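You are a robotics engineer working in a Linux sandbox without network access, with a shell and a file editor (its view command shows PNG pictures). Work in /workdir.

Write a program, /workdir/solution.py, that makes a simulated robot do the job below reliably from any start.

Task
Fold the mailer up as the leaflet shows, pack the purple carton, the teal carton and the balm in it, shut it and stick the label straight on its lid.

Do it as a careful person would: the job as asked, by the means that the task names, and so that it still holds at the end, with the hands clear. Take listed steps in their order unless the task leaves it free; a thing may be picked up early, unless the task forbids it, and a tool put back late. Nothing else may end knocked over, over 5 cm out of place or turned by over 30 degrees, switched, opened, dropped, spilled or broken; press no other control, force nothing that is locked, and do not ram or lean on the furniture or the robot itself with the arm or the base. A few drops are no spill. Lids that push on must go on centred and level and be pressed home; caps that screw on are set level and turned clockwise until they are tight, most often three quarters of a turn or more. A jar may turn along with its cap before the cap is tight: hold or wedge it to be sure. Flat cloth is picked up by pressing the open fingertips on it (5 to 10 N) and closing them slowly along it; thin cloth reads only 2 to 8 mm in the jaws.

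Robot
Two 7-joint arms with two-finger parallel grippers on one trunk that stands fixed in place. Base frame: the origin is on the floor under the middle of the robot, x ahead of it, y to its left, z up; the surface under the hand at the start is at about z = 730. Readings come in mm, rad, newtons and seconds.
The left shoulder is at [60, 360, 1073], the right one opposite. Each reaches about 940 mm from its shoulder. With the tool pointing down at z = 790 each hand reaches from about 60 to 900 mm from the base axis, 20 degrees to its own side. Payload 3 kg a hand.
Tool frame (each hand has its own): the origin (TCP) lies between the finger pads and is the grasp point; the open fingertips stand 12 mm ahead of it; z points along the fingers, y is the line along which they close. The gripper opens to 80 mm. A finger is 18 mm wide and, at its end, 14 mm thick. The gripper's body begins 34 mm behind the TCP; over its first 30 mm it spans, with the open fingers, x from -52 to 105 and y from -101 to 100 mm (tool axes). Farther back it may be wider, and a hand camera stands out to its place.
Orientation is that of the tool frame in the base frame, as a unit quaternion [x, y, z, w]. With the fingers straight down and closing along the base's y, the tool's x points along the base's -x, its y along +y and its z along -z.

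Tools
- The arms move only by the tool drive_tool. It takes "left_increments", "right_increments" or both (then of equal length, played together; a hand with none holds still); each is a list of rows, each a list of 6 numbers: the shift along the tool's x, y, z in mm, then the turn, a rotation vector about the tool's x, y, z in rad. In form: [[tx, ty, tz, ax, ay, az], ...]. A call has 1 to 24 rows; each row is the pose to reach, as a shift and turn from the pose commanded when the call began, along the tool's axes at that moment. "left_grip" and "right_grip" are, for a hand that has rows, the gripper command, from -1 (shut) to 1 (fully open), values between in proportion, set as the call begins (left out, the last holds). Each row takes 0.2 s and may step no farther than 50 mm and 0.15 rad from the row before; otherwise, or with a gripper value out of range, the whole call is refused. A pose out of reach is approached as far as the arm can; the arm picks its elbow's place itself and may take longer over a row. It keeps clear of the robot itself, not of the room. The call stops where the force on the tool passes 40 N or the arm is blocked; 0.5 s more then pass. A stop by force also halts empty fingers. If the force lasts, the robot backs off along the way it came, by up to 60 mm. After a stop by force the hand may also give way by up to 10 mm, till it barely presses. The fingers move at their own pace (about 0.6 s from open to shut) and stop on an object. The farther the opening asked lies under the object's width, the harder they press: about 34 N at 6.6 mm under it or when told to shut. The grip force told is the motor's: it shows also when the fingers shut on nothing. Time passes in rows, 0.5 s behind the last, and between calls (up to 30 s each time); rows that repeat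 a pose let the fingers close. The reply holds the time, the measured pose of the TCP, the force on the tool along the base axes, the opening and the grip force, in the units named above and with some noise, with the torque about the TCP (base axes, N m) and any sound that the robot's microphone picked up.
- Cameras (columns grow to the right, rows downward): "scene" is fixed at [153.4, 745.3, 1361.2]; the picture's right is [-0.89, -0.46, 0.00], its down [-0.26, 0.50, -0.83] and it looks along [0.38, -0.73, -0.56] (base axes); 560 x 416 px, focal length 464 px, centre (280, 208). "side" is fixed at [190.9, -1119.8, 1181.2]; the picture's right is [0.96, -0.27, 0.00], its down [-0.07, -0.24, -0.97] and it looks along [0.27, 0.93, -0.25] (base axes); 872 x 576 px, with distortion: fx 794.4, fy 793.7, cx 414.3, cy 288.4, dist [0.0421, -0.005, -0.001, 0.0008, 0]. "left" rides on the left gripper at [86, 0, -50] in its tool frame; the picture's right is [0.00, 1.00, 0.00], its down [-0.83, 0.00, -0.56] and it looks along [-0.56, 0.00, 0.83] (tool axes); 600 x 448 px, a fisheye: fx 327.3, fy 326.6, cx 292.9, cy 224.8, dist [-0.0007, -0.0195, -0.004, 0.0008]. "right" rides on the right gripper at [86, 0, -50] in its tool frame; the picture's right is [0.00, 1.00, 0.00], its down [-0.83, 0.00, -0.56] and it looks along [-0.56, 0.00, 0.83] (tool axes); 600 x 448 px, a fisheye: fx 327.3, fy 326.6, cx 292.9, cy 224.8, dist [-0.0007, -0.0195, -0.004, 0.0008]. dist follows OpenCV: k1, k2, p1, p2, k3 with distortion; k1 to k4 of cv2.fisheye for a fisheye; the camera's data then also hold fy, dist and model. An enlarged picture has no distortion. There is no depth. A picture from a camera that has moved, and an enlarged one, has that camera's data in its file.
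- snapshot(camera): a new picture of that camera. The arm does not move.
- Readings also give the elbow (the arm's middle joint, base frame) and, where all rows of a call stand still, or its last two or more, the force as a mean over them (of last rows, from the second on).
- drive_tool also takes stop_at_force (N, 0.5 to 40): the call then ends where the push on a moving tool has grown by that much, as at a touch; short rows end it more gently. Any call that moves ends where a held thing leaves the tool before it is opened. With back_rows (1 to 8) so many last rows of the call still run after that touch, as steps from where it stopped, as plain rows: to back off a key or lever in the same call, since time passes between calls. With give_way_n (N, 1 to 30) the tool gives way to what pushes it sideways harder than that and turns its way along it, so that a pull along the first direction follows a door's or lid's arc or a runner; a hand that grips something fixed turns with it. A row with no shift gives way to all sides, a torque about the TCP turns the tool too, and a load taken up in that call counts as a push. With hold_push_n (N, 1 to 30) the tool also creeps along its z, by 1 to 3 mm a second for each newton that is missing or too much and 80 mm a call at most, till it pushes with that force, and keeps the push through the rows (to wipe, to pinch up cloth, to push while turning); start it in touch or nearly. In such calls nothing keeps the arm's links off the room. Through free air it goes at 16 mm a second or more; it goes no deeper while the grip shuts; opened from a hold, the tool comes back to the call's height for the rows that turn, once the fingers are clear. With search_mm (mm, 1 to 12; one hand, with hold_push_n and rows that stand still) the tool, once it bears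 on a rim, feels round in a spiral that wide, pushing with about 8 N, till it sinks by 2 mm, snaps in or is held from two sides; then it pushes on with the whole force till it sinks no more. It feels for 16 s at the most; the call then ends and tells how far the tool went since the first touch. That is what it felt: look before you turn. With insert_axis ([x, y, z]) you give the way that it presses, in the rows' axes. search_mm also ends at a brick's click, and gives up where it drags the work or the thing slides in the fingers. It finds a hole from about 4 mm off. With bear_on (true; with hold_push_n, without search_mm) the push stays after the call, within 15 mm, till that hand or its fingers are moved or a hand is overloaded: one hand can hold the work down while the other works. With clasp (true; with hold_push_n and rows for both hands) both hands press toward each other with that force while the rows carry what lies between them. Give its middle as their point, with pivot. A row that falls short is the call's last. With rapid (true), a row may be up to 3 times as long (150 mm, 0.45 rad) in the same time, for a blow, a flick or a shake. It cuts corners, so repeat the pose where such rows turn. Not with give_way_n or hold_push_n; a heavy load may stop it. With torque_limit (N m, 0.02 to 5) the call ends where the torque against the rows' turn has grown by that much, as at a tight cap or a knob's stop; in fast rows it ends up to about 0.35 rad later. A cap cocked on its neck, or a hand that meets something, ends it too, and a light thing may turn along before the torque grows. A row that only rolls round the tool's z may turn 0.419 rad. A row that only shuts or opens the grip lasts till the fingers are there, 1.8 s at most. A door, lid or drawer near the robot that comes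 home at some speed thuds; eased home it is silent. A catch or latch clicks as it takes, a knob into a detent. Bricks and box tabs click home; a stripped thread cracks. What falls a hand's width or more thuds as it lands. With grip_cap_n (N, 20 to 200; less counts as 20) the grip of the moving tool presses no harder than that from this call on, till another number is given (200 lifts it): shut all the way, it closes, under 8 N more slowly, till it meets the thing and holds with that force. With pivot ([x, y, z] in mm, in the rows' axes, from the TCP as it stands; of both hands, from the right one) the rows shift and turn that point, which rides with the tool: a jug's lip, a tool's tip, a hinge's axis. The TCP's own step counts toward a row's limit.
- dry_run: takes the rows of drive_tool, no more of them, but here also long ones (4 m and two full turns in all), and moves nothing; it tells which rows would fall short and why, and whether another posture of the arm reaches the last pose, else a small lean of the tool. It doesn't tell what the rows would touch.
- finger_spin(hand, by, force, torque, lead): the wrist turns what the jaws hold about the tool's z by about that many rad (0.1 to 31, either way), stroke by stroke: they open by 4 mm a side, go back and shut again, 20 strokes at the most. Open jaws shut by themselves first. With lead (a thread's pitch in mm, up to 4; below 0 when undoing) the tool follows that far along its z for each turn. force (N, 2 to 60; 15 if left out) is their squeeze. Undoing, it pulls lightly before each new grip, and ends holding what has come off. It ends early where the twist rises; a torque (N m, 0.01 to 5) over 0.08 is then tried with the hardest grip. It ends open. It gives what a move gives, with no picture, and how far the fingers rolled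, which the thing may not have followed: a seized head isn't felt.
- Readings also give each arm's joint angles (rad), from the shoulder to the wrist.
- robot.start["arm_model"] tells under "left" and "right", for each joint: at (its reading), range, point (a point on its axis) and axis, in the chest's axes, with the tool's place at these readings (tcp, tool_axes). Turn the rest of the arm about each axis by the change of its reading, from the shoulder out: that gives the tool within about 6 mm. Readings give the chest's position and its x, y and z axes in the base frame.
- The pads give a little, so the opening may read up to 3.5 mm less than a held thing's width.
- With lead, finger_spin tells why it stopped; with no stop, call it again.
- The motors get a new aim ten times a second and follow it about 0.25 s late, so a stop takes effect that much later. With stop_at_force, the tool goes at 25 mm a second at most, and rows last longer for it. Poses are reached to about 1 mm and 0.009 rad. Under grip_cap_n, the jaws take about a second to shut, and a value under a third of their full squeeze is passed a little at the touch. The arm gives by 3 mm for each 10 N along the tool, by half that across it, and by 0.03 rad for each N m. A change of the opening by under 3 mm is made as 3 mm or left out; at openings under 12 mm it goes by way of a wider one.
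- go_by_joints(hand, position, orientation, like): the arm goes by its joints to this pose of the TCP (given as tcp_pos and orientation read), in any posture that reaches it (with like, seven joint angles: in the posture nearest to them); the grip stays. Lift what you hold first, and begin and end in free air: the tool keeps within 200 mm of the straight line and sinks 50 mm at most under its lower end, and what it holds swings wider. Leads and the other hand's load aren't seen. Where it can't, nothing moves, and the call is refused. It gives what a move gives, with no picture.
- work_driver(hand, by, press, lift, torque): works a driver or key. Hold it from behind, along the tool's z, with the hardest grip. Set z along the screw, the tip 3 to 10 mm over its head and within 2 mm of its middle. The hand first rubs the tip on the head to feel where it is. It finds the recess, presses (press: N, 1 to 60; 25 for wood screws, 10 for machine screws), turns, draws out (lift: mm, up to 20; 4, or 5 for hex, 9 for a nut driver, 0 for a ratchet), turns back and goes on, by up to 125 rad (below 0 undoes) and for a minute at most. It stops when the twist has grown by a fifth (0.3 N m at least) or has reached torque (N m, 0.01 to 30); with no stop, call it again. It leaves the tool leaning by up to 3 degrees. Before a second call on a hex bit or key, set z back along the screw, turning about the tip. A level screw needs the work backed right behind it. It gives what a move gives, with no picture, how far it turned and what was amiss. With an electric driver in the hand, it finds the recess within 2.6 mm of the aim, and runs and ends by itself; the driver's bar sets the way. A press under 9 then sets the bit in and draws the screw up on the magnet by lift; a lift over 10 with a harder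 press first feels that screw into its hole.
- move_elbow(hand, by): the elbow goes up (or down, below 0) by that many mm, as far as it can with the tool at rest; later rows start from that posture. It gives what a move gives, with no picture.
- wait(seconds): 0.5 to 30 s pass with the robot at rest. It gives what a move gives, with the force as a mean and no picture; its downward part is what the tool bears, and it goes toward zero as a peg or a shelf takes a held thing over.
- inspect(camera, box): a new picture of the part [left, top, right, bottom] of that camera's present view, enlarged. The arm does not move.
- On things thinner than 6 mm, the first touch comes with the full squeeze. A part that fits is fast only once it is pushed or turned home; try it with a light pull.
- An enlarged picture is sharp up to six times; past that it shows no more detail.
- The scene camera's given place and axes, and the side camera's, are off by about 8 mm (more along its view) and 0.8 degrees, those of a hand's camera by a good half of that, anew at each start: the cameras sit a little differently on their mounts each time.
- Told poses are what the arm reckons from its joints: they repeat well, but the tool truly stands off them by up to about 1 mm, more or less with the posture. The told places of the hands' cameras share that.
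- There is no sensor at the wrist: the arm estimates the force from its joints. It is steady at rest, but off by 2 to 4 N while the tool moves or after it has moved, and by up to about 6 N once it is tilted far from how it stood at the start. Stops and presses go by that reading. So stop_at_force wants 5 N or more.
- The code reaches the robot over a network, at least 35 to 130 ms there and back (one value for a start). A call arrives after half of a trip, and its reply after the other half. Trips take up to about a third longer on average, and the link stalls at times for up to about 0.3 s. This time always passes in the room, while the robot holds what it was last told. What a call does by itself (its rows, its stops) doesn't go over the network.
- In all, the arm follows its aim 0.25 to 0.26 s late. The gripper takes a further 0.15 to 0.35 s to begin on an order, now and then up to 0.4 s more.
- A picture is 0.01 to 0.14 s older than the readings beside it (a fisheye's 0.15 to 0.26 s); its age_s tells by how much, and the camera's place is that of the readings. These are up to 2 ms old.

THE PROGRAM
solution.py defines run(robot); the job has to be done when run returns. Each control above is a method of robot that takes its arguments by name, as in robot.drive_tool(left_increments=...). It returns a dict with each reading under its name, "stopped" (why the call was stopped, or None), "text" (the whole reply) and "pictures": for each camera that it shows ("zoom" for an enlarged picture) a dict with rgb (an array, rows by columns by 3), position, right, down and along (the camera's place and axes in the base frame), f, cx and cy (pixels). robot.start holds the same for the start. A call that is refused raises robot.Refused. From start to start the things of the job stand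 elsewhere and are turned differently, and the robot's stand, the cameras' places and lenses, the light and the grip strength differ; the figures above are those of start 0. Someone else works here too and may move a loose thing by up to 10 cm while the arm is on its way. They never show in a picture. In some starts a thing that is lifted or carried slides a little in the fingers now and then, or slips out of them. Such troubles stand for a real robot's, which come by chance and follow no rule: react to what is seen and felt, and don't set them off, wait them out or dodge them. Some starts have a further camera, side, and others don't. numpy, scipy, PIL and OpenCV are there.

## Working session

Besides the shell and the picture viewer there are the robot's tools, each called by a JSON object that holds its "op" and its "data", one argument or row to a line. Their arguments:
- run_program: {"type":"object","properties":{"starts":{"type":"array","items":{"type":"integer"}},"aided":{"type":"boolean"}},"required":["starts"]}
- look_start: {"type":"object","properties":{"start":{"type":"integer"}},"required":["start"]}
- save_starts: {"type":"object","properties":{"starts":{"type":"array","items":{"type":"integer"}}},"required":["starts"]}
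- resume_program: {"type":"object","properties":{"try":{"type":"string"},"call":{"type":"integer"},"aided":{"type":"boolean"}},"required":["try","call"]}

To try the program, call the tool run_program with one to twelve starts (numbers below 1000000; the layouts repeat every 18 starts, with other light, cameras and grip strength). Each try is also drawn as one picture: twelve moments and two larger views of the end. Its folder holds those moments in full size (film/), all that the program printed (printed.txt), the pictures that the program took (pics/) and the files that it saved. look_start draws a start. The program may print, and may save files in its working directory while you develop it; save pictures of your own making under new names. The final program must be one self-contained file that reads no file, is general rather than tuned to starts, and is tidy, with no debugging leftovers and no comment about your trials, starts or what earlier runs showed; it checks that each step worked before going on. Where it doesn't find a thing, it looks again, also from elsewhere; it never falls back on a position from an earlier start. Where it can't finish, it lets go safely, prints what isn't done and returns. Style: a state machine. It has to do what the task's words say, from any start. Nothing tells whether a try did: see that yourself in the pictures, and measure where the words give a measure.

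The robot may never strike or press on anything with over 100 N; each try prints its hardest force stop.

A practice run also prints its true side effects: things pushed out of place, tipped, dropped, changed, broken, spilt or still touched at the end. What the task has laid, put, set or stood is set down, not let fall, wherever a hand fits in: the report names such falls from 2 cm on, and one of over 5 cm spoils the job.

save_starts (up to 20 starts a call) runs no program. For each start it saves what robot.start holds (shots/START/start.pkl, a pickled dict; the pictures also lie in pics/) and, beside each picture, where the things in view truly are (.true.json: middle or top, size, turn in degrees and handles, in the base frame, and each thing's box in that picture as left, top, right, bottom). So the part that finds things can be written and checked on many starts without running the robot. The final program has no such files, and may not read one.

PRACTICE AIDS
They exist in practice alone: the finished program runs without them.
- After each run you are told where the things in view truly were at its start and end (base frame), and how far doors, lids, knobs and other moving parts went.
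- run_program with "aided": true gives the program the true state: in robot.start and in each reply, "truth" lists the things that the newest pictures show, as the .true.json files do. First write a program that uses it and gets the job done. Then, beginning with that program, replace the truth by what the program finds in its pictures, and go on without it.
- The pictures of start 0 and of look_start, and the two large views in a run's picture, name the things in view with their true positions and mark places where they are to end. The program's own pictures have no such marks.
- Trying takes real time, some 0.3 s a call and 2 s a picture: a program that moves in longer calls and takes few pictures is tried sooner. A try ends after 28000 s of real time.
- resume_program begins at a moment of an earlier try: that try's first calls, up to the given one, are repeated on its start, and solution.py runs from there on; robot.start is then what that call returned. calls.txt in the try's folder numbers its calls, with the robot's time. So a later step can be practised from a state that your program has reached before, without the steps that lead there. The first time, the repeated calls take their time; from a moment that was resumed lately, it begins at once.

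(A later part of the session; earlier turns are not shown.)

```bash
cd /workdir; ls; wc -l src/*.py; ls -d runs/* | tail -5; cat src/g_job.py
```

```text
bak
data
dev
exp
keep
pics
runs
shots
solution.py
src
start0
v
  132 src/a_geometry.py
   83 src/b_card.py
  442 src/c_vision.py
  108 src/d_room.py
  157 src/e_arms.py
   77 src/f_poses.py
  770 src/g_job.py
 1769 total
runs/101_start11
runs/101_start13
runs/101_start4
runs/102_start11
runs/103_start11

# ------------------------------------------------------------------------------------ the job

TRIES = 6
AJAR = 10  # the least opening of the lid that shows in the outline of the box


class Job:
    """The state machine. Each state does one step, checks it and names the state that follows."""

    def __init__(self, robot):
        self.robot, self.arms = robot, Arms(robot)
        self.mounts, self.gains = {s: np.zeros(6) for s in HAND}, {}
        self.mailer = self.room = None
        self.goods, self.in_hand = make_goods(), None
        self.unsure = []  # lists of angles that creases may have had since they were last seen
        self.views, self.slant = [], 0

    def run(self, state=("survey",)):
        visits, troubled = Counter(), False
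        while state:
            visits[state] += 1
            if visits[state] > TRIES:
                self.give_up(state)
                return
            try:
                if troubled:
                    self.recover(visits[state])
                state, troubled = self.step(state), False
            except Trouble as trouble:
                troubled = True
                print(f"{state[0]}: {trouble}")

    def step(self, state):
        return getattr(self, state[0])(*state[1:])

    def release(self):
        """Opens the fingers, unless they carry something, and takes the hands up from the work."""
        arms = self.arms
        for s in sorted(HAND, key=lambda s: -arms.pose(s)[2, 3]):
            if arms.pose(s)[2, 3] < TABLE + 195:
                arms.grip(s, max(30, arms.width(s) + 8))
                clear = drawn_back(arms.aim[s], 50)
                path = [clear, up(clear, max(0, TABLE + 200 - clear[2, 3]))]
                try:
                    arms.go(s, path, step=25)
                except Trouble:
                    arms.call("move_elbow", hand=HAND[s], by=300)
                    arms.swing(s, self.aside(s))

    def recover(self, attempt):
        """Lets go and looks at the mailer anew; each attempt begins in another posture."""
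        self.release()
        self.arms.usual_roll = ROLLS[(attempt - 1) // 2 % len(ROLLS)]
        if self.room:
            self.observe()
        self.arms.usual_roll = ROLLS[0]

    def give_up(self, state):
        try:
            if RIGHT in self.arms.carrying:
                self.put_back()
            self.release()
        except Trouble as trouble:
            print(f"The hands could not be drawn back: {trouble}")
        print(f"Not done: {state[0].replace('_', ' ')}, and the steps after it.")

    @staticmethod
    def require(condition, trouble):
        if not condition:
            raise Trouble(trouble)

    # ------------------------------------------------------------------------------ looking

    def pictures(self, sides=(LEFT, RIGHT)):
        self.arms.rest()
        hands = {s: (self.arms.pose(s), self.arms.width(s)) for s in HAND}
        pictures = {s: self.robot.snapshot(camera=HAND[s])["pictures"][HAND[s]] for s in sides}
        return [View(picture, s, hands, self.mounts, self.gains) for s, picture in pictures.items()]

    def lookout(self, s, yaw=80, side=200, height=260):
        x, y = moved(self.mailer.pose, [40, 0, 0])[:2]
        return put(downward(-yaw * s), TIP, [np.clip(x, 450, 600), y + s * side, TABLE + height])

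    @staticmethod
    def aside(s):
        return frame([480, 560 * s, TABLE + 320], downward(-50 * s))

    def withdraw(self, **where):
        """Takes both hands up and apart, to where they look at the mailer from its sides."""
        arms, paths = self.arms, {}
        for s in sorted(HAND, key=lambda s: -arms.aim[s][2, 3]):
            goal = self.lookout(s, **where)
            if arms.twisted(s, 1.2):
                arms.go(s, arms.over(s, goal)[0])
                arms.swing(s, goal)
            path = arms.over(s, goal)[:-1]
            paths[s] = path[1:] if arms.aim[s][2, 3] > TABLE + 190 else path
        arms.move(paths, 80)
        for s in HAND:
            if arms.twisted(s, 0.22):
                arms.swing(s, arms.aim[s])

    def stand_by(self, s):
        """Takes a hand out of the other's way."""
        if apart(self.arms.aim[s], self.aside(s))[0] > 20:
            self.arms.go(s, self.arms.over(s, self.aside(s)))

    def slack(self, mailer):
        """How far each crease may be from its last known angle."""
        def lifted(name):
            return any(abs(mailer.angles[crease]) > 4 for crease in lineage(name))

        slack = {name: 6.0 if lifted(name) else 0.7 for name in mailer.angles}
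        slack.update({name: 10.0 for choice in self.unsure for name in choice[0]})
        return slack

    def locate(self, views):
        """The best fit of the mailer to some views; where it is not as expected, it is searched for."""
        def refined(guess):
            guess = best_folds(views, guess, self.unsure)
            return Fit(views, guess, self.slack(guess))

        fit = refined(self.mailer)
        if fit.share < 0.8:
            fit = max(fit, refined(search_mailer(views, self.mailer)), key=lambda f: f.share)
        return fit

    def observe(self):
        """Finds the mailer and its folds anew, from further viewpoints if need be."""
        self.views = []
        for where in ({}, {"yaw": 40, "side": 170, "height": 330}, {"yaw": 110, "side": 240, "height": 240}):
            self.withdraw(**where)
            self.views = self.views[-2:] + self.pictures()
            fit = self.locate(self.views)
            if fit.share > 0.65 and fit.doubt < 1.5:
                self.mailer, self.unsure = fit.mailer, []
                return
        raise Trouble("the mailer is not found")

    def confirm(self):
        """A last look before the hands touch the mailer: it must still lie where it was seen."""
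        arms, known = self.arms, self.mailer.place

        def unmoved(mailer):
            return np.hypot(*(mailer.place - known)[:2]) < 4 and abs(mailer.place[2] - known[2]) < 2.5

        fit = Fit(self.pictures(), self.mailer, self.slack(self.mailer), reaches=(8, 5, 3, 2))
        if sum(fit.expected.values()) < 25 or fit.share > 0.45 and unmoved(fit.mailer):
            return
        poses, widths = dict(arms.aim), dict(arms.aimed_width)
        self.observe()
        self.require(unmoved(self.mailer), "the mailer has been moved")
        arms.both(lambda s: arms.over(s, poses[s]), widths)

    def hover(self, poses, width=None, **options):
        """Brings hands from above to poses near the mailer, and makes sure that it is still there."""
        self.arms.move({s: self.arms.over(s, pose) for s, pose in poses.items()}, width, **options)
        self.confirm()

    def pinch(self, s):
        self.arms.grip(s, 0)
        self.require(self.arms.width(s) < 14, "the fingers do not close on the board")

    def angle(self, *crease):
        return self.mailer.angles[crease if len(crease) > 1 else crease[0]]

    def expect(self, angles, *choices):
        self.mailer = self.mailer.copy(angles=angles)
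        self.unsure += choices

    # ------------------------------------------------------------------------------- states

    def survey(self):
        """Finds the blank, the table's edge and the label, and calibrates the hand cameras."""
        arms, views = self.arms, []
        for x, y, yaw, lean, z in ((400, 185, 0, 14, 360), (520, 200, 80, 0, 290)):
            arms.both(lambda s: frame([x, 90 + s * y, TABLE + z], downward(-yaw * s, lean)), 80)
            views += self.pictures()
        for s in HAND:
            self.mounts[s][:] = 0
        self.mailer = Fit(views, find_blank(views), calibrate=True).mailer
        x, y = moved(self.mailer.pose, [40, 0, 0])[:2]
        for dx, dy, yaw, z in ((-50, 150, 50, 180), (70, 210, 0, 290)):
            arms.both(lambda s: frame([max(440, x + dx), min(y, 220) + s * dy, TABLE + z], downward(-yaw * s)))
            views += self.pictures()
        fit = Fit(views, self.mailer, calibrate=True, reaches=(10, 7, 5, 3, 3, 2, 2))
        self.require(fit.share > 0.6, "the blank is not found")
        edge = find_table_edge(views)
        self.require(edge, "the table's edge is not found")
        label = find_label(views, Plan(edge, 900, -500, 700, 4))
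        self.require(label is not None, "the label is not found")
        self.mailer, self.room = fit.mailer, Room(edge, label)
        self.room.update(views, self.mailer)
        return ("free_blank",)

    def free_blank(self):
        """Slides the blank away from a cloth that touches it."""
        if self.room.snag(self.mailer).any():
            self.drag([self.room.way_out(self.mailer)])
            self.look_for_cloth()
        return ("pull_off_cloth",) if self.room.snag(self.mailer).any() else ("slide_to_edge",)

    def look_for_cloth(self):
        self.observe()
        self.room.lain[:] = False
        self.room.update(self.views, self.mailer)

    def pull_off_cloth(self):
        """The cloth has come along: one hand holds the blank while the other draws the cloth back to its heap."""
        arms, points, snag = self.arms, self.room.plan.points, self.room.snag(self.mailer)
        if snag.any():
            contact = points[snag].mean(0)
            bearing = math.degrees(math.atan2(*(points[self.room.cloth > 0].mean(0) - contact)[::-1]))
            yaw = np.clip(bearing - 90, -40, 40)

            def hand(s, outward, z):
                return put(downward(yaw - 90 * s), TIP, [*contact + outward * heading(bearing), TABLE + z])

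            hold = hand(RIGHT, -210, CARD)
            self.hover({LEFT: hand(LEFT, 12, 90), RIGHT: up(hold, 90)}, 80)
            arms.go(LEFT, hand(LEFT, 12, 4), step=8)
            arms.grip(LEFT, 0)
            arms.go(LEFT, hand(LEFT, 12, 12))
            arms.press(RIGHT, hold, 13)
            arms.go(LEFT, hand(LEFT, 125, 12), step=1.5, retries=4)
            arms.grip(LEFT, 80)
            arms.both(lambda s: up(arms.aim[s], 90), step=15)
            self.look_for_cloth()
        return ("free_blank",)

    def slide_to_edge(self):
        """Slides the blank square to the robot, with its front wall over the table's edge."""
        edge = self.room.edge
        for _ in range(10):
            goal = self.room.best_place("front", x_range=(edge + 80, edge + 110))
            x, y, yaw = self.mailer.place
            overhang = edge - moved(self.mailer.pose, [-LID_HINGE, -42, 0])[0]
            if abs(wrap(yaw)) < 4 and 9 < overhang < 50 and abs(x - goal[0]) < 25 and abs(y - goal[1]) < 20:
                return ("fold_front",)
            self.drag(self.room.route(self.mailer.place, goal)[1:6])
            self.observe()
            self.room.update(self.views, self.mailer)
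        raise Trouble("the blank does not follow the fingers")

    def drag(self, places):
        arms, start = self.arms, self.mailer.place
        across = spin((0, 0, 1), -start[2] - wrap(places[-1][2] - start[2]) / 2)

        def hand(s, place, z):
            return on_table(*place) @ frame([30, 0, 0], across) @ put(downward(-90 * s), TIP, [0, s * 130, z])

        self.hover({s: hand(s, start, 90) for s in HAND}, 40)
        arms.both(lambda s: hand(s, start, 10))
        arms.both(lambda s: hand(s, start, -1), step=3)
        arms.both(lambda s: [hand(s, place, -1) for place in places], step=8, turn=0.03)
        self.mailer = self.mailer.copy(places[-1])
        arms.both(lambda s: hand(s, places[-1], 60))

    def fold_front(self):
        """One hand holds the blank down; a finger of the other lifts the front wall and overbends it."""
        if self.angle("front") > 76:
            return ("make_room", "lid", "fold_wings")
        if self.angle("front") < 12 and moved(self.mailer.pose, [-LID_HINGE, -42, 0])[0] > self.room.edge - 6:
            return ("slide_to_edge",)
        arms, box, gap, start = self.arms, self.mailer.pose, 56, max(0, self.angle("front") - 5)
        hold = box @ put(downward(-90, -2, 22), [9, 0, 12], [92, 55, 4])

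        def lift(a, bite=0.0):
            depth, radius = (7, 62.5 - bite) if a <= 78 else (0, np.interp(a, [78, 110], [55.5, 46]))
            place = [-HALF_DEPTH - radius * cos(a) - 1.5 * sin(a), -42, 1.5 + radius * sin(a) - 1.5 * cos(a)]
            return box @ put(downward(90, -12, -15), [0, gap / 2, 12 - depth], place)

        self.hover({LEFT: up(hold, 80), RIGHT: up(lift(start, -8), 80)}, {LEFT: 80, RIGHT: gap})
        arms.move({LEFT: up(hold, 8), RIGHT: up(lift(start, -8), 20)})
        arms.press(LEFT, hold, 8)
        self.expect({"front": 85}, sweep_of("front", 0, 100))
        arms.go(RIGHT, [lift(start, bite) for bite in (-8, 0, 3)], step=8)
        angles = [a for a in (5, 10, 15, 20, 30, 40, 50, 60, 70, 78, 90, 100, 110, 120, 130, 152) if a > start]
        arms.go(RIGHT, [lift(a, np.interp(a, [15, 45], [3, 0])) for a in angles], step=8)
        arms.wait(6)
        arms.go(RIGHT, [lift(a) for a in (137, 122, 107, 92)] + [lift(70, -6)], step=14)
        arms.both(lambda s: up(arms.aim[s], 90))
        self.observe()
        self.require(self.angle("front") > 76, "the front wall does not stand")
        return ("make_room", "lid", "fold_wings")

    def make_room(self, part, *then):
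        """Slides the mailer by its front wall to where the next part of the job has room."""
        arms = self.arms
        for _ in range(3):
            start, goal = self.mailer.place, self.room.best_place(part)
            if np.abs(start[:2] - goal[:2]).max() < 9 and abs(wrap(start[2] - goal[2])) < 3:
                break
            pinch = front_pinch(RIGHT, -32, self.angle("front"), z=40)
            watch = self.lookout(LEFT, side=220 + max(0, goal[1] - start[1]))
            self.hover({LEFT: watch, RIGHT: up(self.mailer.pose @ pinch, 70)}, {RIGHT: 44}, grip_cap_n=200)
            arms.go(RIGHT, self.mailer.pose @ pinch, step=15)
            self.pinch(RIGHT)
            arms.go(RIGHT, on_table(*goal) @ pinch, step=10, turn=0.04)
            self.mailer = self.mailer.copy(goal)
            arms.let_go(RIGHT)
            self.observe()
            self.room.update(self.views, self.mailer)
        return then

    def fold_wings(self):
        """Both hands squeeze the lid's wings up by their edges, then push them over."""
        arms, box, u, length, gap = self.arms, self.mailer.pose, 198, 54, 60

        def least():
            return min(self.angle("wing", s) for s in HAND)

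        def edge(s, a, bite):
            place = [u, s * (WING_HINGE + (length - bite) * cos(a) + 1.5 * sin(a)), (length - bite) * sin(a) + 0.5]
            return box @ put(downward(0, 0, s * 4), [0, s * gap / 2, 12], place)

        def push(s, a, radius, lower=12.0):
< truncated lines 345-496 >
...12), (135, 41, 41, 9), (150, 41, 33, 6), (165, 40, 23, 2)):
                arms.go(s, [finger(89, fold, distance, gap, lean, 0)] * 2, gap, step=6)
                if fold == 135 and back >= 83:
                    self.step_aside(helper)
            self.seat(s, held=back < 83)
            self.observe()
            self.require(self.locked(s), "a side wall is not locked")
        return ("roll_side", LEFT) if s == RIGHT else ("make_room", "shutting", "pick", 0)

    def locked(self, s):
        return self.angle("outer", s) > 82 and self.angle("top", s) + self.angle("inner", s) > 160

    def step_aside(self, s, width=30):
        self.arms.grip(s, width)
        clear, axes = drawn_back(self.arms.aim[s], 42), self.mailer.pose[:3, :3]
        self.arms.go(s, [frame(axes @ shift) @ clear for shift in ((0, 0, 0), (0, s * 60, 15), (0, s * 170, 110))])

    def seat(self, s, held):
        """Squeezes a rolled wall flat and pushes it down till its tabs click into their slots."""
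        arms, box = self.arms, self.mailer.pose

        def wall(z, rock=0):
            return box @ put(downward(0, rock), TIP, [0, s * 94.7, z])

        arms.go(s, [wall(z) for z in (24, 24, 25, 26)], 0)
        for _ in range(5):
            if arms.width(s) < 10.5:
                break
            arms.go(s, [wall(26, rock) for rock in (4, -4, 0)], turn=0.05)
        arms.go(s, [wall(24)] * 2, grip_cap_n=20)
        for _ in range(3):
            rocking = [arms.aim[s] @ about((0, 1, 0), TIP, a) for a in (0, 0, 0, 0, 0, 0, 2, 4, 2, 0, -2, -4, -2, 0)]
            arms.go(s, rocking, hold_push_n=26)
            arms.aim[s] = up(arms.pose(s), -arms.force(s)[2] / STIFFNESS)
            if "click" in arms.last["text"]:
                break
        arms.go(s, wall(18), step=5, grip_cap_n=200)
        if held:
            self.step_aside(-s)
        arms.grip(s, 26)
        arms.go(s, wall(100))

    def approach(self, good):
        """Looks for one of the goods beside the mailer, brings the hand over it and makes sure that it is still there."""
        arms, plan, y = self.arms, Plan(self.room.edge, 950, -480, 350, 3), self.mailer.place[1] - 310
        for x, yaw in ((680, 0), (680, 120), (560, -50), (720, 60), (480, 30)):
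            arms.go(RIGHT, arms.over(RIGHT, frame([x, y, TABLE + 290], downward(yaw))), 80)
            if good.find(*self.pictures([RIGHT]), plan, self.mailer):
                arms.go(RIGHT, arms.over(RIGHT, up(self.grasp(good), 100), TABLE + 170), 42, grip_cap_n=20)
                if good.shows(*self.pictures([RIGHT]), 8):
                    return
        raise Trouble(f"the {good.name} is not found")

    def packed(self, good):
        """Looks into the box, if need be from a second side, as a top may glare."""
        arms = self.arms
        for yaw, v in ((0, 0), (70, -40)):
            arms.go(RIGHT, arms.over(RIGHT, self.mailer.pose @ put(downward(yaw), TIP, [10, v, 195])), 80)
            if good.share_in(*self.pictures([RIGHT]), self.mailer) > 0.35:
                return True
        return False

    def grasp(self, good):
        return put(downward((good.place[2] + 60) % 180 - 60), TIP, [*good.place[:2], good.top - GRASP_DEPTH])

    def pick(self, number):
        """Takes one of the goods by its sides and lifts it, unless it lies in the box."""
        arms, good = self.arms, self.goods[number]
        self.stand_by(LEFT)
        if good.lifted and self.packed(good):
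            return ("pick", number + 1) if number + 1 < len(self.goods) else ("crease_tuck",)
        self.approach(good)
        grasp = self.grasp(good)
        arms.go(RIGHT, arms.over(RIGHT, up(grasp, 25), TABLE + 100))
        arms.go(RIGHT, grasp, step=10)
        arms.grip(RIGHT, 0)
        self.require(abs(arms.width(RIGHT) - good.size[1]) < 6, f"the {good.name} is not in the fingers")
        good.lifted, self.in_hand = True, good
        arms.carrying.add(RIGHT)
        return ("lay_in", number)

    def lay_in(self, number):
        """Carries the held thing round the open lid and sets it down in its berth."""
        arms, good = self.arms, self.goods[number]
        if RIGHT in arms.carrying and arms.width(RIGHT) > 15:
            berth, beside = (self.mailer.pose @ put(downward(0), TIP, place)
                             for place in ([3, good.berth, 23.5], [10, -165, 110]))
            arms.go(RIGHT, arms.over(RIGHT, beside, TABLE + 122) + [up(berth, 87)], step=30)
            self.confirm()
            arms.go(RIGHT, up(berth, 30), step=25)
            arms.go(RIGHT, berth, step=10)
        arms.carrying.clear()
        arms.grip(RIGHT, 33)
        arms.go(RIGHT, up(arms.aim[RIGHT], 70))
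        return ("pick", number)

    def put_back(self):
        arms, grasp = self.arms, self.grasp(self.in_hand)
        arms.go(RIGHT, arms.over(RIGHT, up(grasp, 20)))
        arms.go(RIGHT, grasp, step=10)
        arms.carrying.clear()

    def opening(self):
        return 180 - self.angle("back") - self.angle("lid")

    def hold_box(self, other, width):
        """The right hand pinches the right side wall while the left comes to a pose."""
        arms, hold = self.arms, self.mailer.pose @ put(downward(0, -20), TIP, [-38, -94.7, 40])
        self.hover({RIGHT: drawn_back(hold, 80), LEFT: other}, {RIGHT: 30, LEFT: width}, grip_cap_n=200)
        arms.go(RIGHT, hold, step=15)
        self.pinch(RIGHT)
        arms.go(RIGHT, up(hold, -2))

    def crease_tuck(self):
        """Lifts the lid by its tuck flap, pinches the flap and bends it over."""
        self.observe()
        if self.angle("tuck") > 50:
            return ("shut_lid",)
        arms, box, gap, v = self.arms, self.mailer.pose, 56, 40

        def far(point, lean):
            return box @ lid_finger(point, v, gap / 2, lean)

        def ramp(opening, lean):
            return far(on_tuck(opening, 0, 56) - 15 * lid_way(90 + lean), lean)

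        def pinch(opening, fold):
            return box @ lid_finger(on_tuck(opening, fold, 35, 0), v, 0, opening - fold - 90)

        self.hold_box(far((250, 170), 10), gap)
        arms.go(LEFT, far((250, 100), 25))
        self.expect({"tuck": 71, "lid": -73}, sweep_of("lid", -100, -40), sweep_of("tuck", 0, 90, 15))
        arms.go(LEFT, [far((248, 45), 28), ramp(183, 28), ramp(170, 30), ramp(160, 34), ramp(150, 38), pinch(131, 0)], step=12)
        self.pinch(LEFT)
        arms.go(LEFT, [pinch(*p) for p in ((138, 15), (146, 32), (154, 50), (162, 70))], step=12, turn=0.1)
        self.step_aside(RIGHT, 26)
        arms.go(LEFT, [pinch(*p) for p in ((168, 90), (173, 108), (176, 126))], step=12, turn=0.1)
        arms.wait(3)
        arms.go(LEFT, [pinch(168, 100), pinch(160, 75)], step=12)
        arms.grip(LEFT, 30)
        arms.go(LEFT, drawn_back(arms.aim[LEFT], 50))
        self.observe()
        self.require(self.angle("tuck") > 50, "the tuck flap is not creased")
        return ("shut_lid",)

    def shut_lid(self):
        """Brings the lid over by its tuck flap, steers the flap behind the front wall and presses the lid home."""
        if self.opening() < 25:
            return ("press_lid", "take_label")
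        arms, box = self.arms, self.mailer.pose

        def behind(opening, fold, v=40.0):
            return box @ lid_finger(on_tuck(opening, fold, 44), v, -20 - FINGER)

        def hooked(opening, fold, v, gap=40):
            return box @ lid_finger(on_tuck(opening, fold, 31), v, -gap / 2)

        def astride(opening, fold, on_flap, on_top):
            flap, top = on_tuck(opening, fold, on_flap), on_lid(opening, on_top)
            slope = math.degrees(math.atan2(*(top - flap)[::-1]))
            return box @ lid_finger((flap + top) / 2, 32, 0, -slope), np.linalg.norm(top - flap)

        def pressing(opening, gap):
            return box @ lid_finger(on_lid(opening, 62), 32, gap / 2)

        opening, fold = self.opening(), self.angle("tuck")
        if opening > 104:
            start = min(opening + 4, 170)
            self.hold_box(up(behind(start, 55), 60), 40)
            arms.go(LEFT, behind(start, 55), step=15)
            path = ((168, 72), (165, 85), (160, 94), (153, 102), (145, 102), (130, 102), (115, 102), (103, 102))
            arms.go(LEFT, [behind(*p) for p in path if p[0] < start] + [hooked(101, 102, 40), hooked(90, 102, 40)], step=10)
            self.step_aside(RIGHT, 26)
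        else:
            start = hooked(opening + 2, fold - 10, 36)
            self.hover({LEFT: up(start, 50), RIGHT: self.lookout(RIGHT, side=280)}, {LEFT: 40})
            arms.go(LEFT, start, step=10)
        self.expect({"lid": 90, "back": 90, "tuck": 89}, sweep_of("lid", -90, 90), sweep_of("tuck", 60, 100))
        path = ((85, 101, 40), (78, 96, 37), (70, 90, 34), (62, 86, 32))
        arms.go(LEFT, [hooked(*p) for p in path if p[0] < opening] or arms.aim[LEFT], step=10)
        stop = box @ put(spin((1, 0, 0), 24) @ downward(180, 38), [-9, 0, 12], [64, -33, 40])
        beside = [frame(box[:3, :3] @ shift) @ stop for shift in ((25, -190, 90), (25, -60, 35), (13, 0, 2))]
        away = box @ frame([110, -270, 230], downward(130))
        arms.swing(RIGHT, away)
        arms.go(RIGHT, beside, 80)
        arms.go(RIGHT, stop, step=5)
        arms.go(LEFT, [hooked(min(60, opening), 96, 32, 44), hooked(min(55, opening), 104, 32, 44)], 44, step=10)
        for shape in ((50, 110, 34, 38), (40, 116, 34, 48), (33, 118, 34, 55), (26, 118, 32, 60), (19, 114, 29, 62)):
            pose, gap = astride(*shape)
            arms.go(LEFT, pose, gap, step=5)
        arms.go(LEFT, pressing(17, gap + 14), gap + 14, step=5)
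        arms.go(LEFT, [pressing(a, 80) for a in (17, 16, 14, 10, 5, 0, -2, -4)], 80, step=4)
        arms.wait(3)
        arms.go(LEFT, pressing(3, 80), step=2)
        arms.go(LEFT, up(arms.aim[LEFT], 120))
        arms.go(RIGHT, beside[::-1] + [away])
        self.observe()
        self.require(self.opening() < AJAR, "the lid does not stay shut")
        return ("take_label",)

    def press_lid(self, *then):
        """Presses a lid home that stands ajar."""
        if self.opening() >= AJAR:
            arms, box = self.arms, self.mailer.pose
            path = [box @ lid_finger(on_lid(a, 25), 40, 0) for a in (self.opening() + 10, 0, -3)]
            self.hover({LEFT: up(path[0], 40)}, 0)
            arms.go(LEFT, path, step=4)
            arms.wait(3)
            arms.go(LEFT, path[::-1], step=4)
            self.expect({"lid": 90, "back": 90}, sweep_of("lid", 40, 90))
            self.observe()
            self.require(self.opening() < AJAR, "the lid does not stay shut")
        return then

    def take_label(self):
        """Pinches the label's free end and peels it off the feeder."""
        arms = self.arms
        self.stand_by(RIGHT)
        arms.swing(RIGHT, frame([-80, -240, 0]) @ self.aside(RIGHT), roll=1.2)  # its shoulder gives the left wrist room
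        for _ in range(3):
            seen = self.room.label
            arms.go(LEFT, arms.over(LEFT, put(downward(seen[2] - 90), TIP, [seen[0] + 30, seen[1] + 30, TABLE + 210])), 40)
            found = find_label(self.pictures([LEFT]), Plan(seen[0] - 200, seen[0] + 200, seen[1] - 200, seen[1] + 200, 3))
            self.require(found is not None, "the label is not found")
            self.room.label = found
            if np.hypot(*(found - seen)[:2]) < 25:
                break
        label = on_table(*self.room.label, TABLE + LABEL_HEIGHT)
        for self.slant in (0, 8, 14, 17, 20):
            grasp = label @ label_pinch([-31, 0, 0], self.slant)
            if arms.reaches(LEFT, [frame([-4, -4, z]) @ grasp for z in (70, 0)]):
                break
        arms.go(LEFT, [up(grasp, 70), up(grasp, 35)], 62)
        arms.go(LEFT, grasp, step=10)
        arms.grip(LEFT, 0, grip_cap_n=20)
        arms.go(LEFT, up(grasp, 70), step=5)
        carried = self.mailer.pose @ label_pinch([*LABEL_BERTH, 200], self.slant)
        arms.go(LEFT, [frame([40, 40, 125]) @ grasp, carried])
        arms.swing(RIGHT, self.aside(RIGHT))
        arms.go(RIGHT, arms.over(RIGHT, self.mailer.pose @ BESIDE_LID))
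        _, contrast = fit_rectangle(self.pictures([RIGHT]), self.room.label, LABEL, label[2, 3])
        self.require(contrast < 0.25, "the label is still on the feeder")
        arms.carrying.add(LEFT)
        return ("lay_label",)

    def lay_label(self):
        """Lays the label on the lid from its far end on, pins it and draws the fingers out from under it."""
        arms, box, (u, v) = self.arms, self.mailer.pose, LABEL_BERTH
        if LEFT not in arms.carrying:
            return ("press_label",)

        def laying(back, height):
            return box @ label_pinch([u + 45 - back, v + 1, LID_TOP - 0.5 + height + 6.5 * sin(self.slant)], self.slant)

        lean, away = downward(180, 38, -15), box @ BESIDE_LID
        pin = box @ put(lean, lowest_corner(lean), [u + 23, v, LID_TOP])
        beside = [frame(box[:3, :3] @ shift) @ pin for shift in ((60, -120, 90), (20, -20, 30))]
        arms.go(LEFT, arms.over(LEFT, laying(49, 120)))
        arms.go(RIGHT, arms.over(RIGHT, away))
        self.confirm()
        arms.go(LEFT, laying(49, 70))
        arms.go(LEFT, [laying(*p) for p in ((49, 58), (53, 53), (61, 44), (67, 33), (71, 22), (73, 12))], step=5)
        arms.go(RIGHT, beside + [up(pin, 8)], 0)
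        arms.go(RIGHT, up(pin, -4), step=3)
        arms.carrying.clear()
        arms.go(LEFT, [laying(73, 12), laying(70, 15), laying(67.5, 17.5)], 16)
        arms.go(LEFT, laying(100, 17.5), step=3)
        arms.go(LEFT, [laying(115, 50), laying(100, 150)], step=20)
        arms.go(RIGHT, [up(pin, 12)] + beside[::-1] + [away])
        self.observe()
        return ("press_label",)

    def stuck_label(self):
        """Where the label lies on the lid, in the mailer's frame."""
        guess = [*moved(self.mailer.pose, [*LABEL_BERTH, 0])[:2], self.mailer.place[2]]
        place, contrast = fit_rectangle(self.views, guess, LABEL, TABLE + LID_TOP, 20, np.arange(-20, 20.5))
        self.require(contrast > 0.11, "the label is not on the lid")
        return place

    def press_label(self):
        """Presses the label down all along its length."""
        arms, label = self.arms, on_table(*self.stuck_label())
        spots = [label @ put(downward(180), TIP, [along, 0, LID_TOP - 0.5]) for along in (36, 18, 0, -18, -37)]
        arms.go(RIGHT, arms.over(RIGHT, up(spots[0], 40)), 18)
        for spot in spots:
            arms.go(RIGHT, [up(spot, 20), up(spot, 8)], step=20)
            arms.go(RIGHT, [up(spot, -4)] * 2, step=4)
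            arms.go(RIGHT, up(spot, 20))
        return ("check",)

    def check(self):
        """A last look at the lid and the label."""
        self.observe()
        if self.opening() >= AJAR:
            return ("press_lid", "check")
        self.require(abs(wrap(self.stuck_label()[2] - self.mailer.place[2])) < 5, "the label is askew")
        return None


def run(robot):
    Job(robot).run()
```

```bash
cd /workdir; cat src/e_arms.py src/d_room.py
```

```text
# ------------------------------------------------------------------------------------- moving

STIFFNESS = 2.2  # N for each mm that an arm gives
SHOULDER = {s: np.array([60.0, 360.0 * s]) for s in HAND}
ROLLS = (0.25, 0.6, -0.3)  # rolls of the upper arm (rad), the best for keeping the wrists apart first


class Trouble(Exception):
    """A step did not go as planned."""


class Arms:
    """Drives the hands through poses given in the base frame."""

    def __init__(self, robot):
        self.robot, self.last = robot, robot.start
        self.aim = {s: self.pose(s) for s in HAND}
        self.aimed_width = dict.fromkeys(HAND, 80)
        self.carrying, self.usual_roll = set(), ROLLS[0]

    def pose(self, s):
        turn = Rotation.from_quat(self.last[HAND[s] + "_orientation"]).as_matrix()
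        return frame(self.last[HAND[s] + "_tcp_pos"], turn)

    def width(self, s):
        return self.last[HAND[s] + "_gripper_width"]

    def force(self, s):
        return np.array(self.last[HAND[s] + "_ft_force"])

    def call(self, tool, **arguments):
        try:
            self.last = getattr(self.robot, tool)(**arguments)
        except self.robot.Refused as refusal:
            raise Trouble(f"{tool} was refused: {refusal}") from None

    def wait(self, seconds):
        self.call("wait", seconds=seconds)

    def rest(self):
        """Lets the hands come to rest in free air, and takes up any offset from their aims."""
        self.wait(0.5)
        for s in HAND:
            distance, angle = apart(self.aim[s], self.pose(s))
            if distance > 1.8 or angle > 0.015:
                self.aim[s] = self.pose(s)

    def rows(self, paths, step, turn):
        """Cuts the hands' paths into equally many short steps."""
        paths = {s: [path] if isinstance(path, np.ndarray) else list(path) for s, path in paths.items()}
        rows, previous = [], {s: self.aim[s] for s in paths}
        for k in range(max(map(len, paths.values()))):
            goal = {s: path[min(k, len(path) - 1)] for s, path in paths.items()}
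            gaps = [apart(previous[s], goal[s]) for s in paths]
            n = max(1, *(math.ceil(max(distance / step, angle / turn)) for distance, angle in gaps))
            rows += [{s: between(previous[s], goal[s], i / n) for s in paths} for i in range(1, n + 1)]
            previous = goal
        return rows

    def increments(self, s, poses):
        changes = [inv(self.aim[s]) @ pose for pose in poses]
        return {HAND[s] + "_increments": [[*map(float, c[:3, 3]), *map(float, rotvec(c[:3, :3]))] for c in changes]}

    def reaches(self, s, poses):
        return "fall short" not in self.robot.dry_run(**self.increments(s, poses))["text"]

    def drive(self, rows, widths, options):
        arguments = dict(options)
        for s in rows[0]:
            arguments.update(self.increments(s, [row[s] for row in rows]))
            if widths.get(s) is not None and s not in self.carrying:
                self.aimed_width[s] = widths[s]
                arguments[HAND[s] + "_grip"] = float(np.clip(widths[s] / 40 - 1, -1, 1))
        self.call("drive_tool", **arguments)
        self.aim.update(rows[-1])

    def move(self, paths, width=None, step=40, turn=0.14, retries=2, **options):
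        """Runs one pose or a list of poses for each hand named. An overload is tried again slowly."""
        widths = width if isinstance(width, dict) else dict.fromkeys(paths, width)
        rows = self.rows(paths, step, turn)
        while rows:
            before, batch = dict(self.aim), rows[:24]
            self.drive(batch, widths, options)
            text = self.last["text"]
            if "out of reach" in text:
                self.aim.update({s: self.pose(s) for s in paths if apart(self.aim[s], self.pose(s))[0] > 12})
                raise Trouble("a pose is out of reach")
            if not self.last["stopped"]:
                rows = rows[24:]
                continue
            overload = "force on the tool passed" in text
            if "left the tool" in text:
                self.carrying.clear()
            self.aim.update({s: self.pose(s) for s in (HAND if overload else paths)})
            if "hold_push_n" in options or "stop_at_force" in options:
                return
            row = re.search(r"row (\d+)", text)
            if not overload or not retries or not row:
                raise Trouble(f"the arm was stopped: {self.last['stopped']}")
            retries -= 1
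            for s in HAND:
                if s not in paths and apart(before[s], self.aim[s])[0] > 2:
                    self.move({s: before[s]}, step=4, retries=0)
            done = int(row.group(1))
            self.move(batch[done - 1], widths, step=3, turn=0.05, retries=0, **options)
            rows = rows[done:]

    def go(self, s, path, width=None, **options):
        self.move({s: path}, width, **options)

    def both(self, path_of, width=None, **options):
        self.move({s: path_of(s) for s in HAND}, width, **options)

    def grip(self, s, width, **options):
        self.go(s, self.aim[s], width, **options)

    def press(self, s, touch, depth):
        """Presses the fingertips down, from the pose at which they just touch."""
        inward = SHOULDER[s] - touch[:2, 3]
        self.go(s, up(touch, 6))
        self.go(s, [touch, frame([*(0.3 * depth * inward / np.linalg.norm(inward)), -depth]) @ touch], step=3)

    def let_go(self, s, width=30, rise=45):
        self.grip(s, width)
        clear = drawn_back(self.aim[s], 35)
        self.go(s, [clear, up(clear, rise)])

    def over(self, s, pose, height=TABLE + 200):
        """A path to a pose that keeps above the work on its way."""
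        start, end = (up(p, max(0, height - p[2, 3])) for p in (self.aim[s], pose))
        middle = between(start, end, 0.5)
        if abs(twist(start) - twist(end)) > 140:
            middle[:3, :3] = downward((twist(start) + twist(end)) / 2)
        return [start, middle, end, pose]

    def swing(self, s, pose, roll=None):
        """Goes to a pose by the joints, with the elbow up and the upper arm at a roll (rad)."""
        roll = self.usual_roll if roll is None else roll
        bearing = -s * math.atan2(*(pose[:2, 3] - SHOULDER[s])[::-1])
        goal = {"hand": HAND[s], "position": [*map(float, pose[:3, 3])],
                "orientation": [*map(float, Rotation.from_matrix(pose[:3, :3]).as_quat())],
                "like": [bearing - roll, 0, roll, 2.3, 0, 0.9, bearing + s * math.radians(twist(pose))]}
        try:
            self.call("go_by_joints", **goal)
        except Trouble:
            self.go(s, self.over(s, pose))
            self.call("go_by_joints", **goal)
        self.aim[s] = pose if apart(pose, self.pose(s))[0] < 5 else self.pose(s)

    def roll(self, s):
        return self.last[HAND[s] + "_joint angles"][2]

    def twisted(self, s, limit):
        """Whether the upper arm has crept away from its usual roll."""
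        return abs(self.roll(s) - self.usual_roll) > limit


# ---------------------------------------------------------------------------- finding work space

SHELF = 185.0  # what overhangs the table must end before the robot's own shelf
BLANK = [panel.outline for panel in PANELS.values()]

# For each part of the job: the table that it needs, what the hands sweep at a low height, and
# where the arms reach it best.
SPACE = {
    "front": (BLANK, [rectangle(-130, 190, -170, 190)], (470, 135)),
    "lid": (BLANK, [rectangle(95, 300, -190, 190), rectangle(180, 220, -268, 268)], (470, 125)),
    "sides": ([rectangle(-63, 63, -232, 232), rectangle(-63, 252, -92, 92)],
              [rectangle(-105, 105, -248, 248), rectangle(100, 190, -180, 180)], (478, 125)),
    "shutting": ([rectangle(-65, 240, -100, 100), rectangle(240, 290, 0, 80)],
                 [rectangle(-195, 240, -130, 100), rectangle(60, 235, -230, -100)], (460, 115)),
}


def grown(mask, cells):
    change = cv2.dilate if cells > 0 else cv2.erode
    return change(mask.astype(np.uint8), np.ones((2 * abs(cells) + 1,) * 2, np.uint8))


def opened(mask, cells):
    return cv2.morphologyEx(mask.astype(np.uint8), cv2.MORPH_OPEN, np.ones((cells, cells), np.uint8))


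class Room:
    """A map of what stands around the mailer."""

    def __init__(self, edge, label):
        self.edge, self.label = edge, label
        self.plan = Plan(60, 1100, -450, 750, 5)
        self.mat, self.lain, self.pink = np.zeros((3, *self.plan.shape), bool)
        self.cloth = self.things = self.tall_things = None

    def under(self, mailer):
        frames = mailer.frames()
        return self.plan.paint([moved(frames[name], at_height(panel.outline, 0)) for name, panel in PANELS.items()])

    def update(self, views, mailer):
        """Free is where the mat has been seen, where the mailer has lain, and before the table's edge."""
        plan, x = self.plan, self.plan.points[..., 0]
        green, seen = plan.tally(views, TABLE, lambda view: view.chroma < GREEN)
        pink, _ = plan.tally(views, TABLE, lambda view: view.chroma > 2 * PINK)
        self.mat |= green >= np.clip(seen - 1, 1, 2)
        covered = grown(self.under(mailer), 1) > 0
        self.lain |= covered
        self.pink = np.where(seen > 0, (pink > 0.6 * seen) & ~covered, self.pink)
        taken = opened(~self.mat & ~self.lain & (x > self.edge + 25), 4)
        self.cloth = np.zeros(plan.shape, np.uint8)
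        for contour in cv2.findContours(opened(taken * self.pink, 5), cv2.RETR_EXTERNAL, cv2.CHAIN_APPROX_SIMPLE)[0]:
            if cv2.contourArea(contour) * plan.cell ** 2 > 100 ** 2:
                cv2.fillConvexPoly(self.cloth, cv2.convexHull(contour), 1)
        feeder = plan.paint([moved(on_table(*self.label), at_height(FEEDER, 0))])
        self.things = self.nearness(taken | self.cloth | feeder | (x < SHELF))
        self.tall_things = self.nearness(feeder | grown(self.cloth, -4))

    def gap(self, mask):
        return cv2.distanceTransform(1 - mask, cv2.DIST_L2, 5) * self.plan.cell

    def distance(self, point):
        return np.linalg.norm(self.plan.points - point[:2], axis=2)

    def nearness(self, taken):
        return np.exp(-self.gap(taken) / 8) + np.minimum(self.gap(1 - taken), 50) / 5

    def crowding(self, shape, yaw):
        """For each place of a shape, how much it comes near or into other things."""
        return self.plan.sweep(self.things, self.plan.stamp(shape, yaw), outside=10)

    def cheapest(self, cost, yaw):
        return np.array([*self.plan.points[np.unravel_index(cost.argmin(), cost.shape)], yaw])

    def best_place(self, part, x_range=(0, np.inf)):
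        """A place, square to the robot, with room for a part of the job and near to where the arms work best."""
        table, hands, wish = SPACE[part]
        x, y = np.moveaxis(self.plan.points, 2, 0)
        cost = self.crowding(table, 0) + self.plan.sweep(self.tall_things, self.plan.stamp(hands, 0))
        cost += ((x - wish[0]) / 8) ** 2 + ((y - wish[1]) / 22) ** 2
        cost[(x < x_range[0]) | (x > x_range[1])] = np.inf
        return self.cheapest(cost, 0.0)

    def snag(self, blank):
        """The cells in which a cloth touches the blank."""
        return (self.cloth > 0) & (self.gap(self.under(blank)) < 14)

    def way_out(self, blank):
        """A place for the blank that is clear of the cloth."""
        yaw = blank.place[2]
        covered = self.plan.sweep(self.nearness(grown(self.snag(blank), 14)), self.plan.stamp(BLANK, yaw))
        cost = self.crowding(BLANK, yaw) + 0.3 * covered + 0.3 * self.distance(blank.place)
        cost[self.plan.points[..., 0] < self.edge + 100] = np.inf
        return self.cheapest(cost, yaw)

    def route(self, start, goal):
        """Places that take the flat blank to a goal: first into the clear, then turning bit by bit."""
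        turn = wrap(goal[2] - start[2])
        steps = math.ceil(abs(turn) / 9)
        places = [np.array([*start[:2], goal[2] - turn])]
        for k in range(steps if steps > 1 else 0):
            yaw = goal[2] - turn * (1 - k / steps)
            here = places[-1]
            swung = here[:2] + 50 * (heading(here[2]) - heading(yaw))
            cost = self.crowding(BLANK, yaw) + 0.5 * self.distance(swung) + 0.3 * self.distance(goal)
            places.append(self.cheapest(cost, yaw))
        return places + [goal]
```

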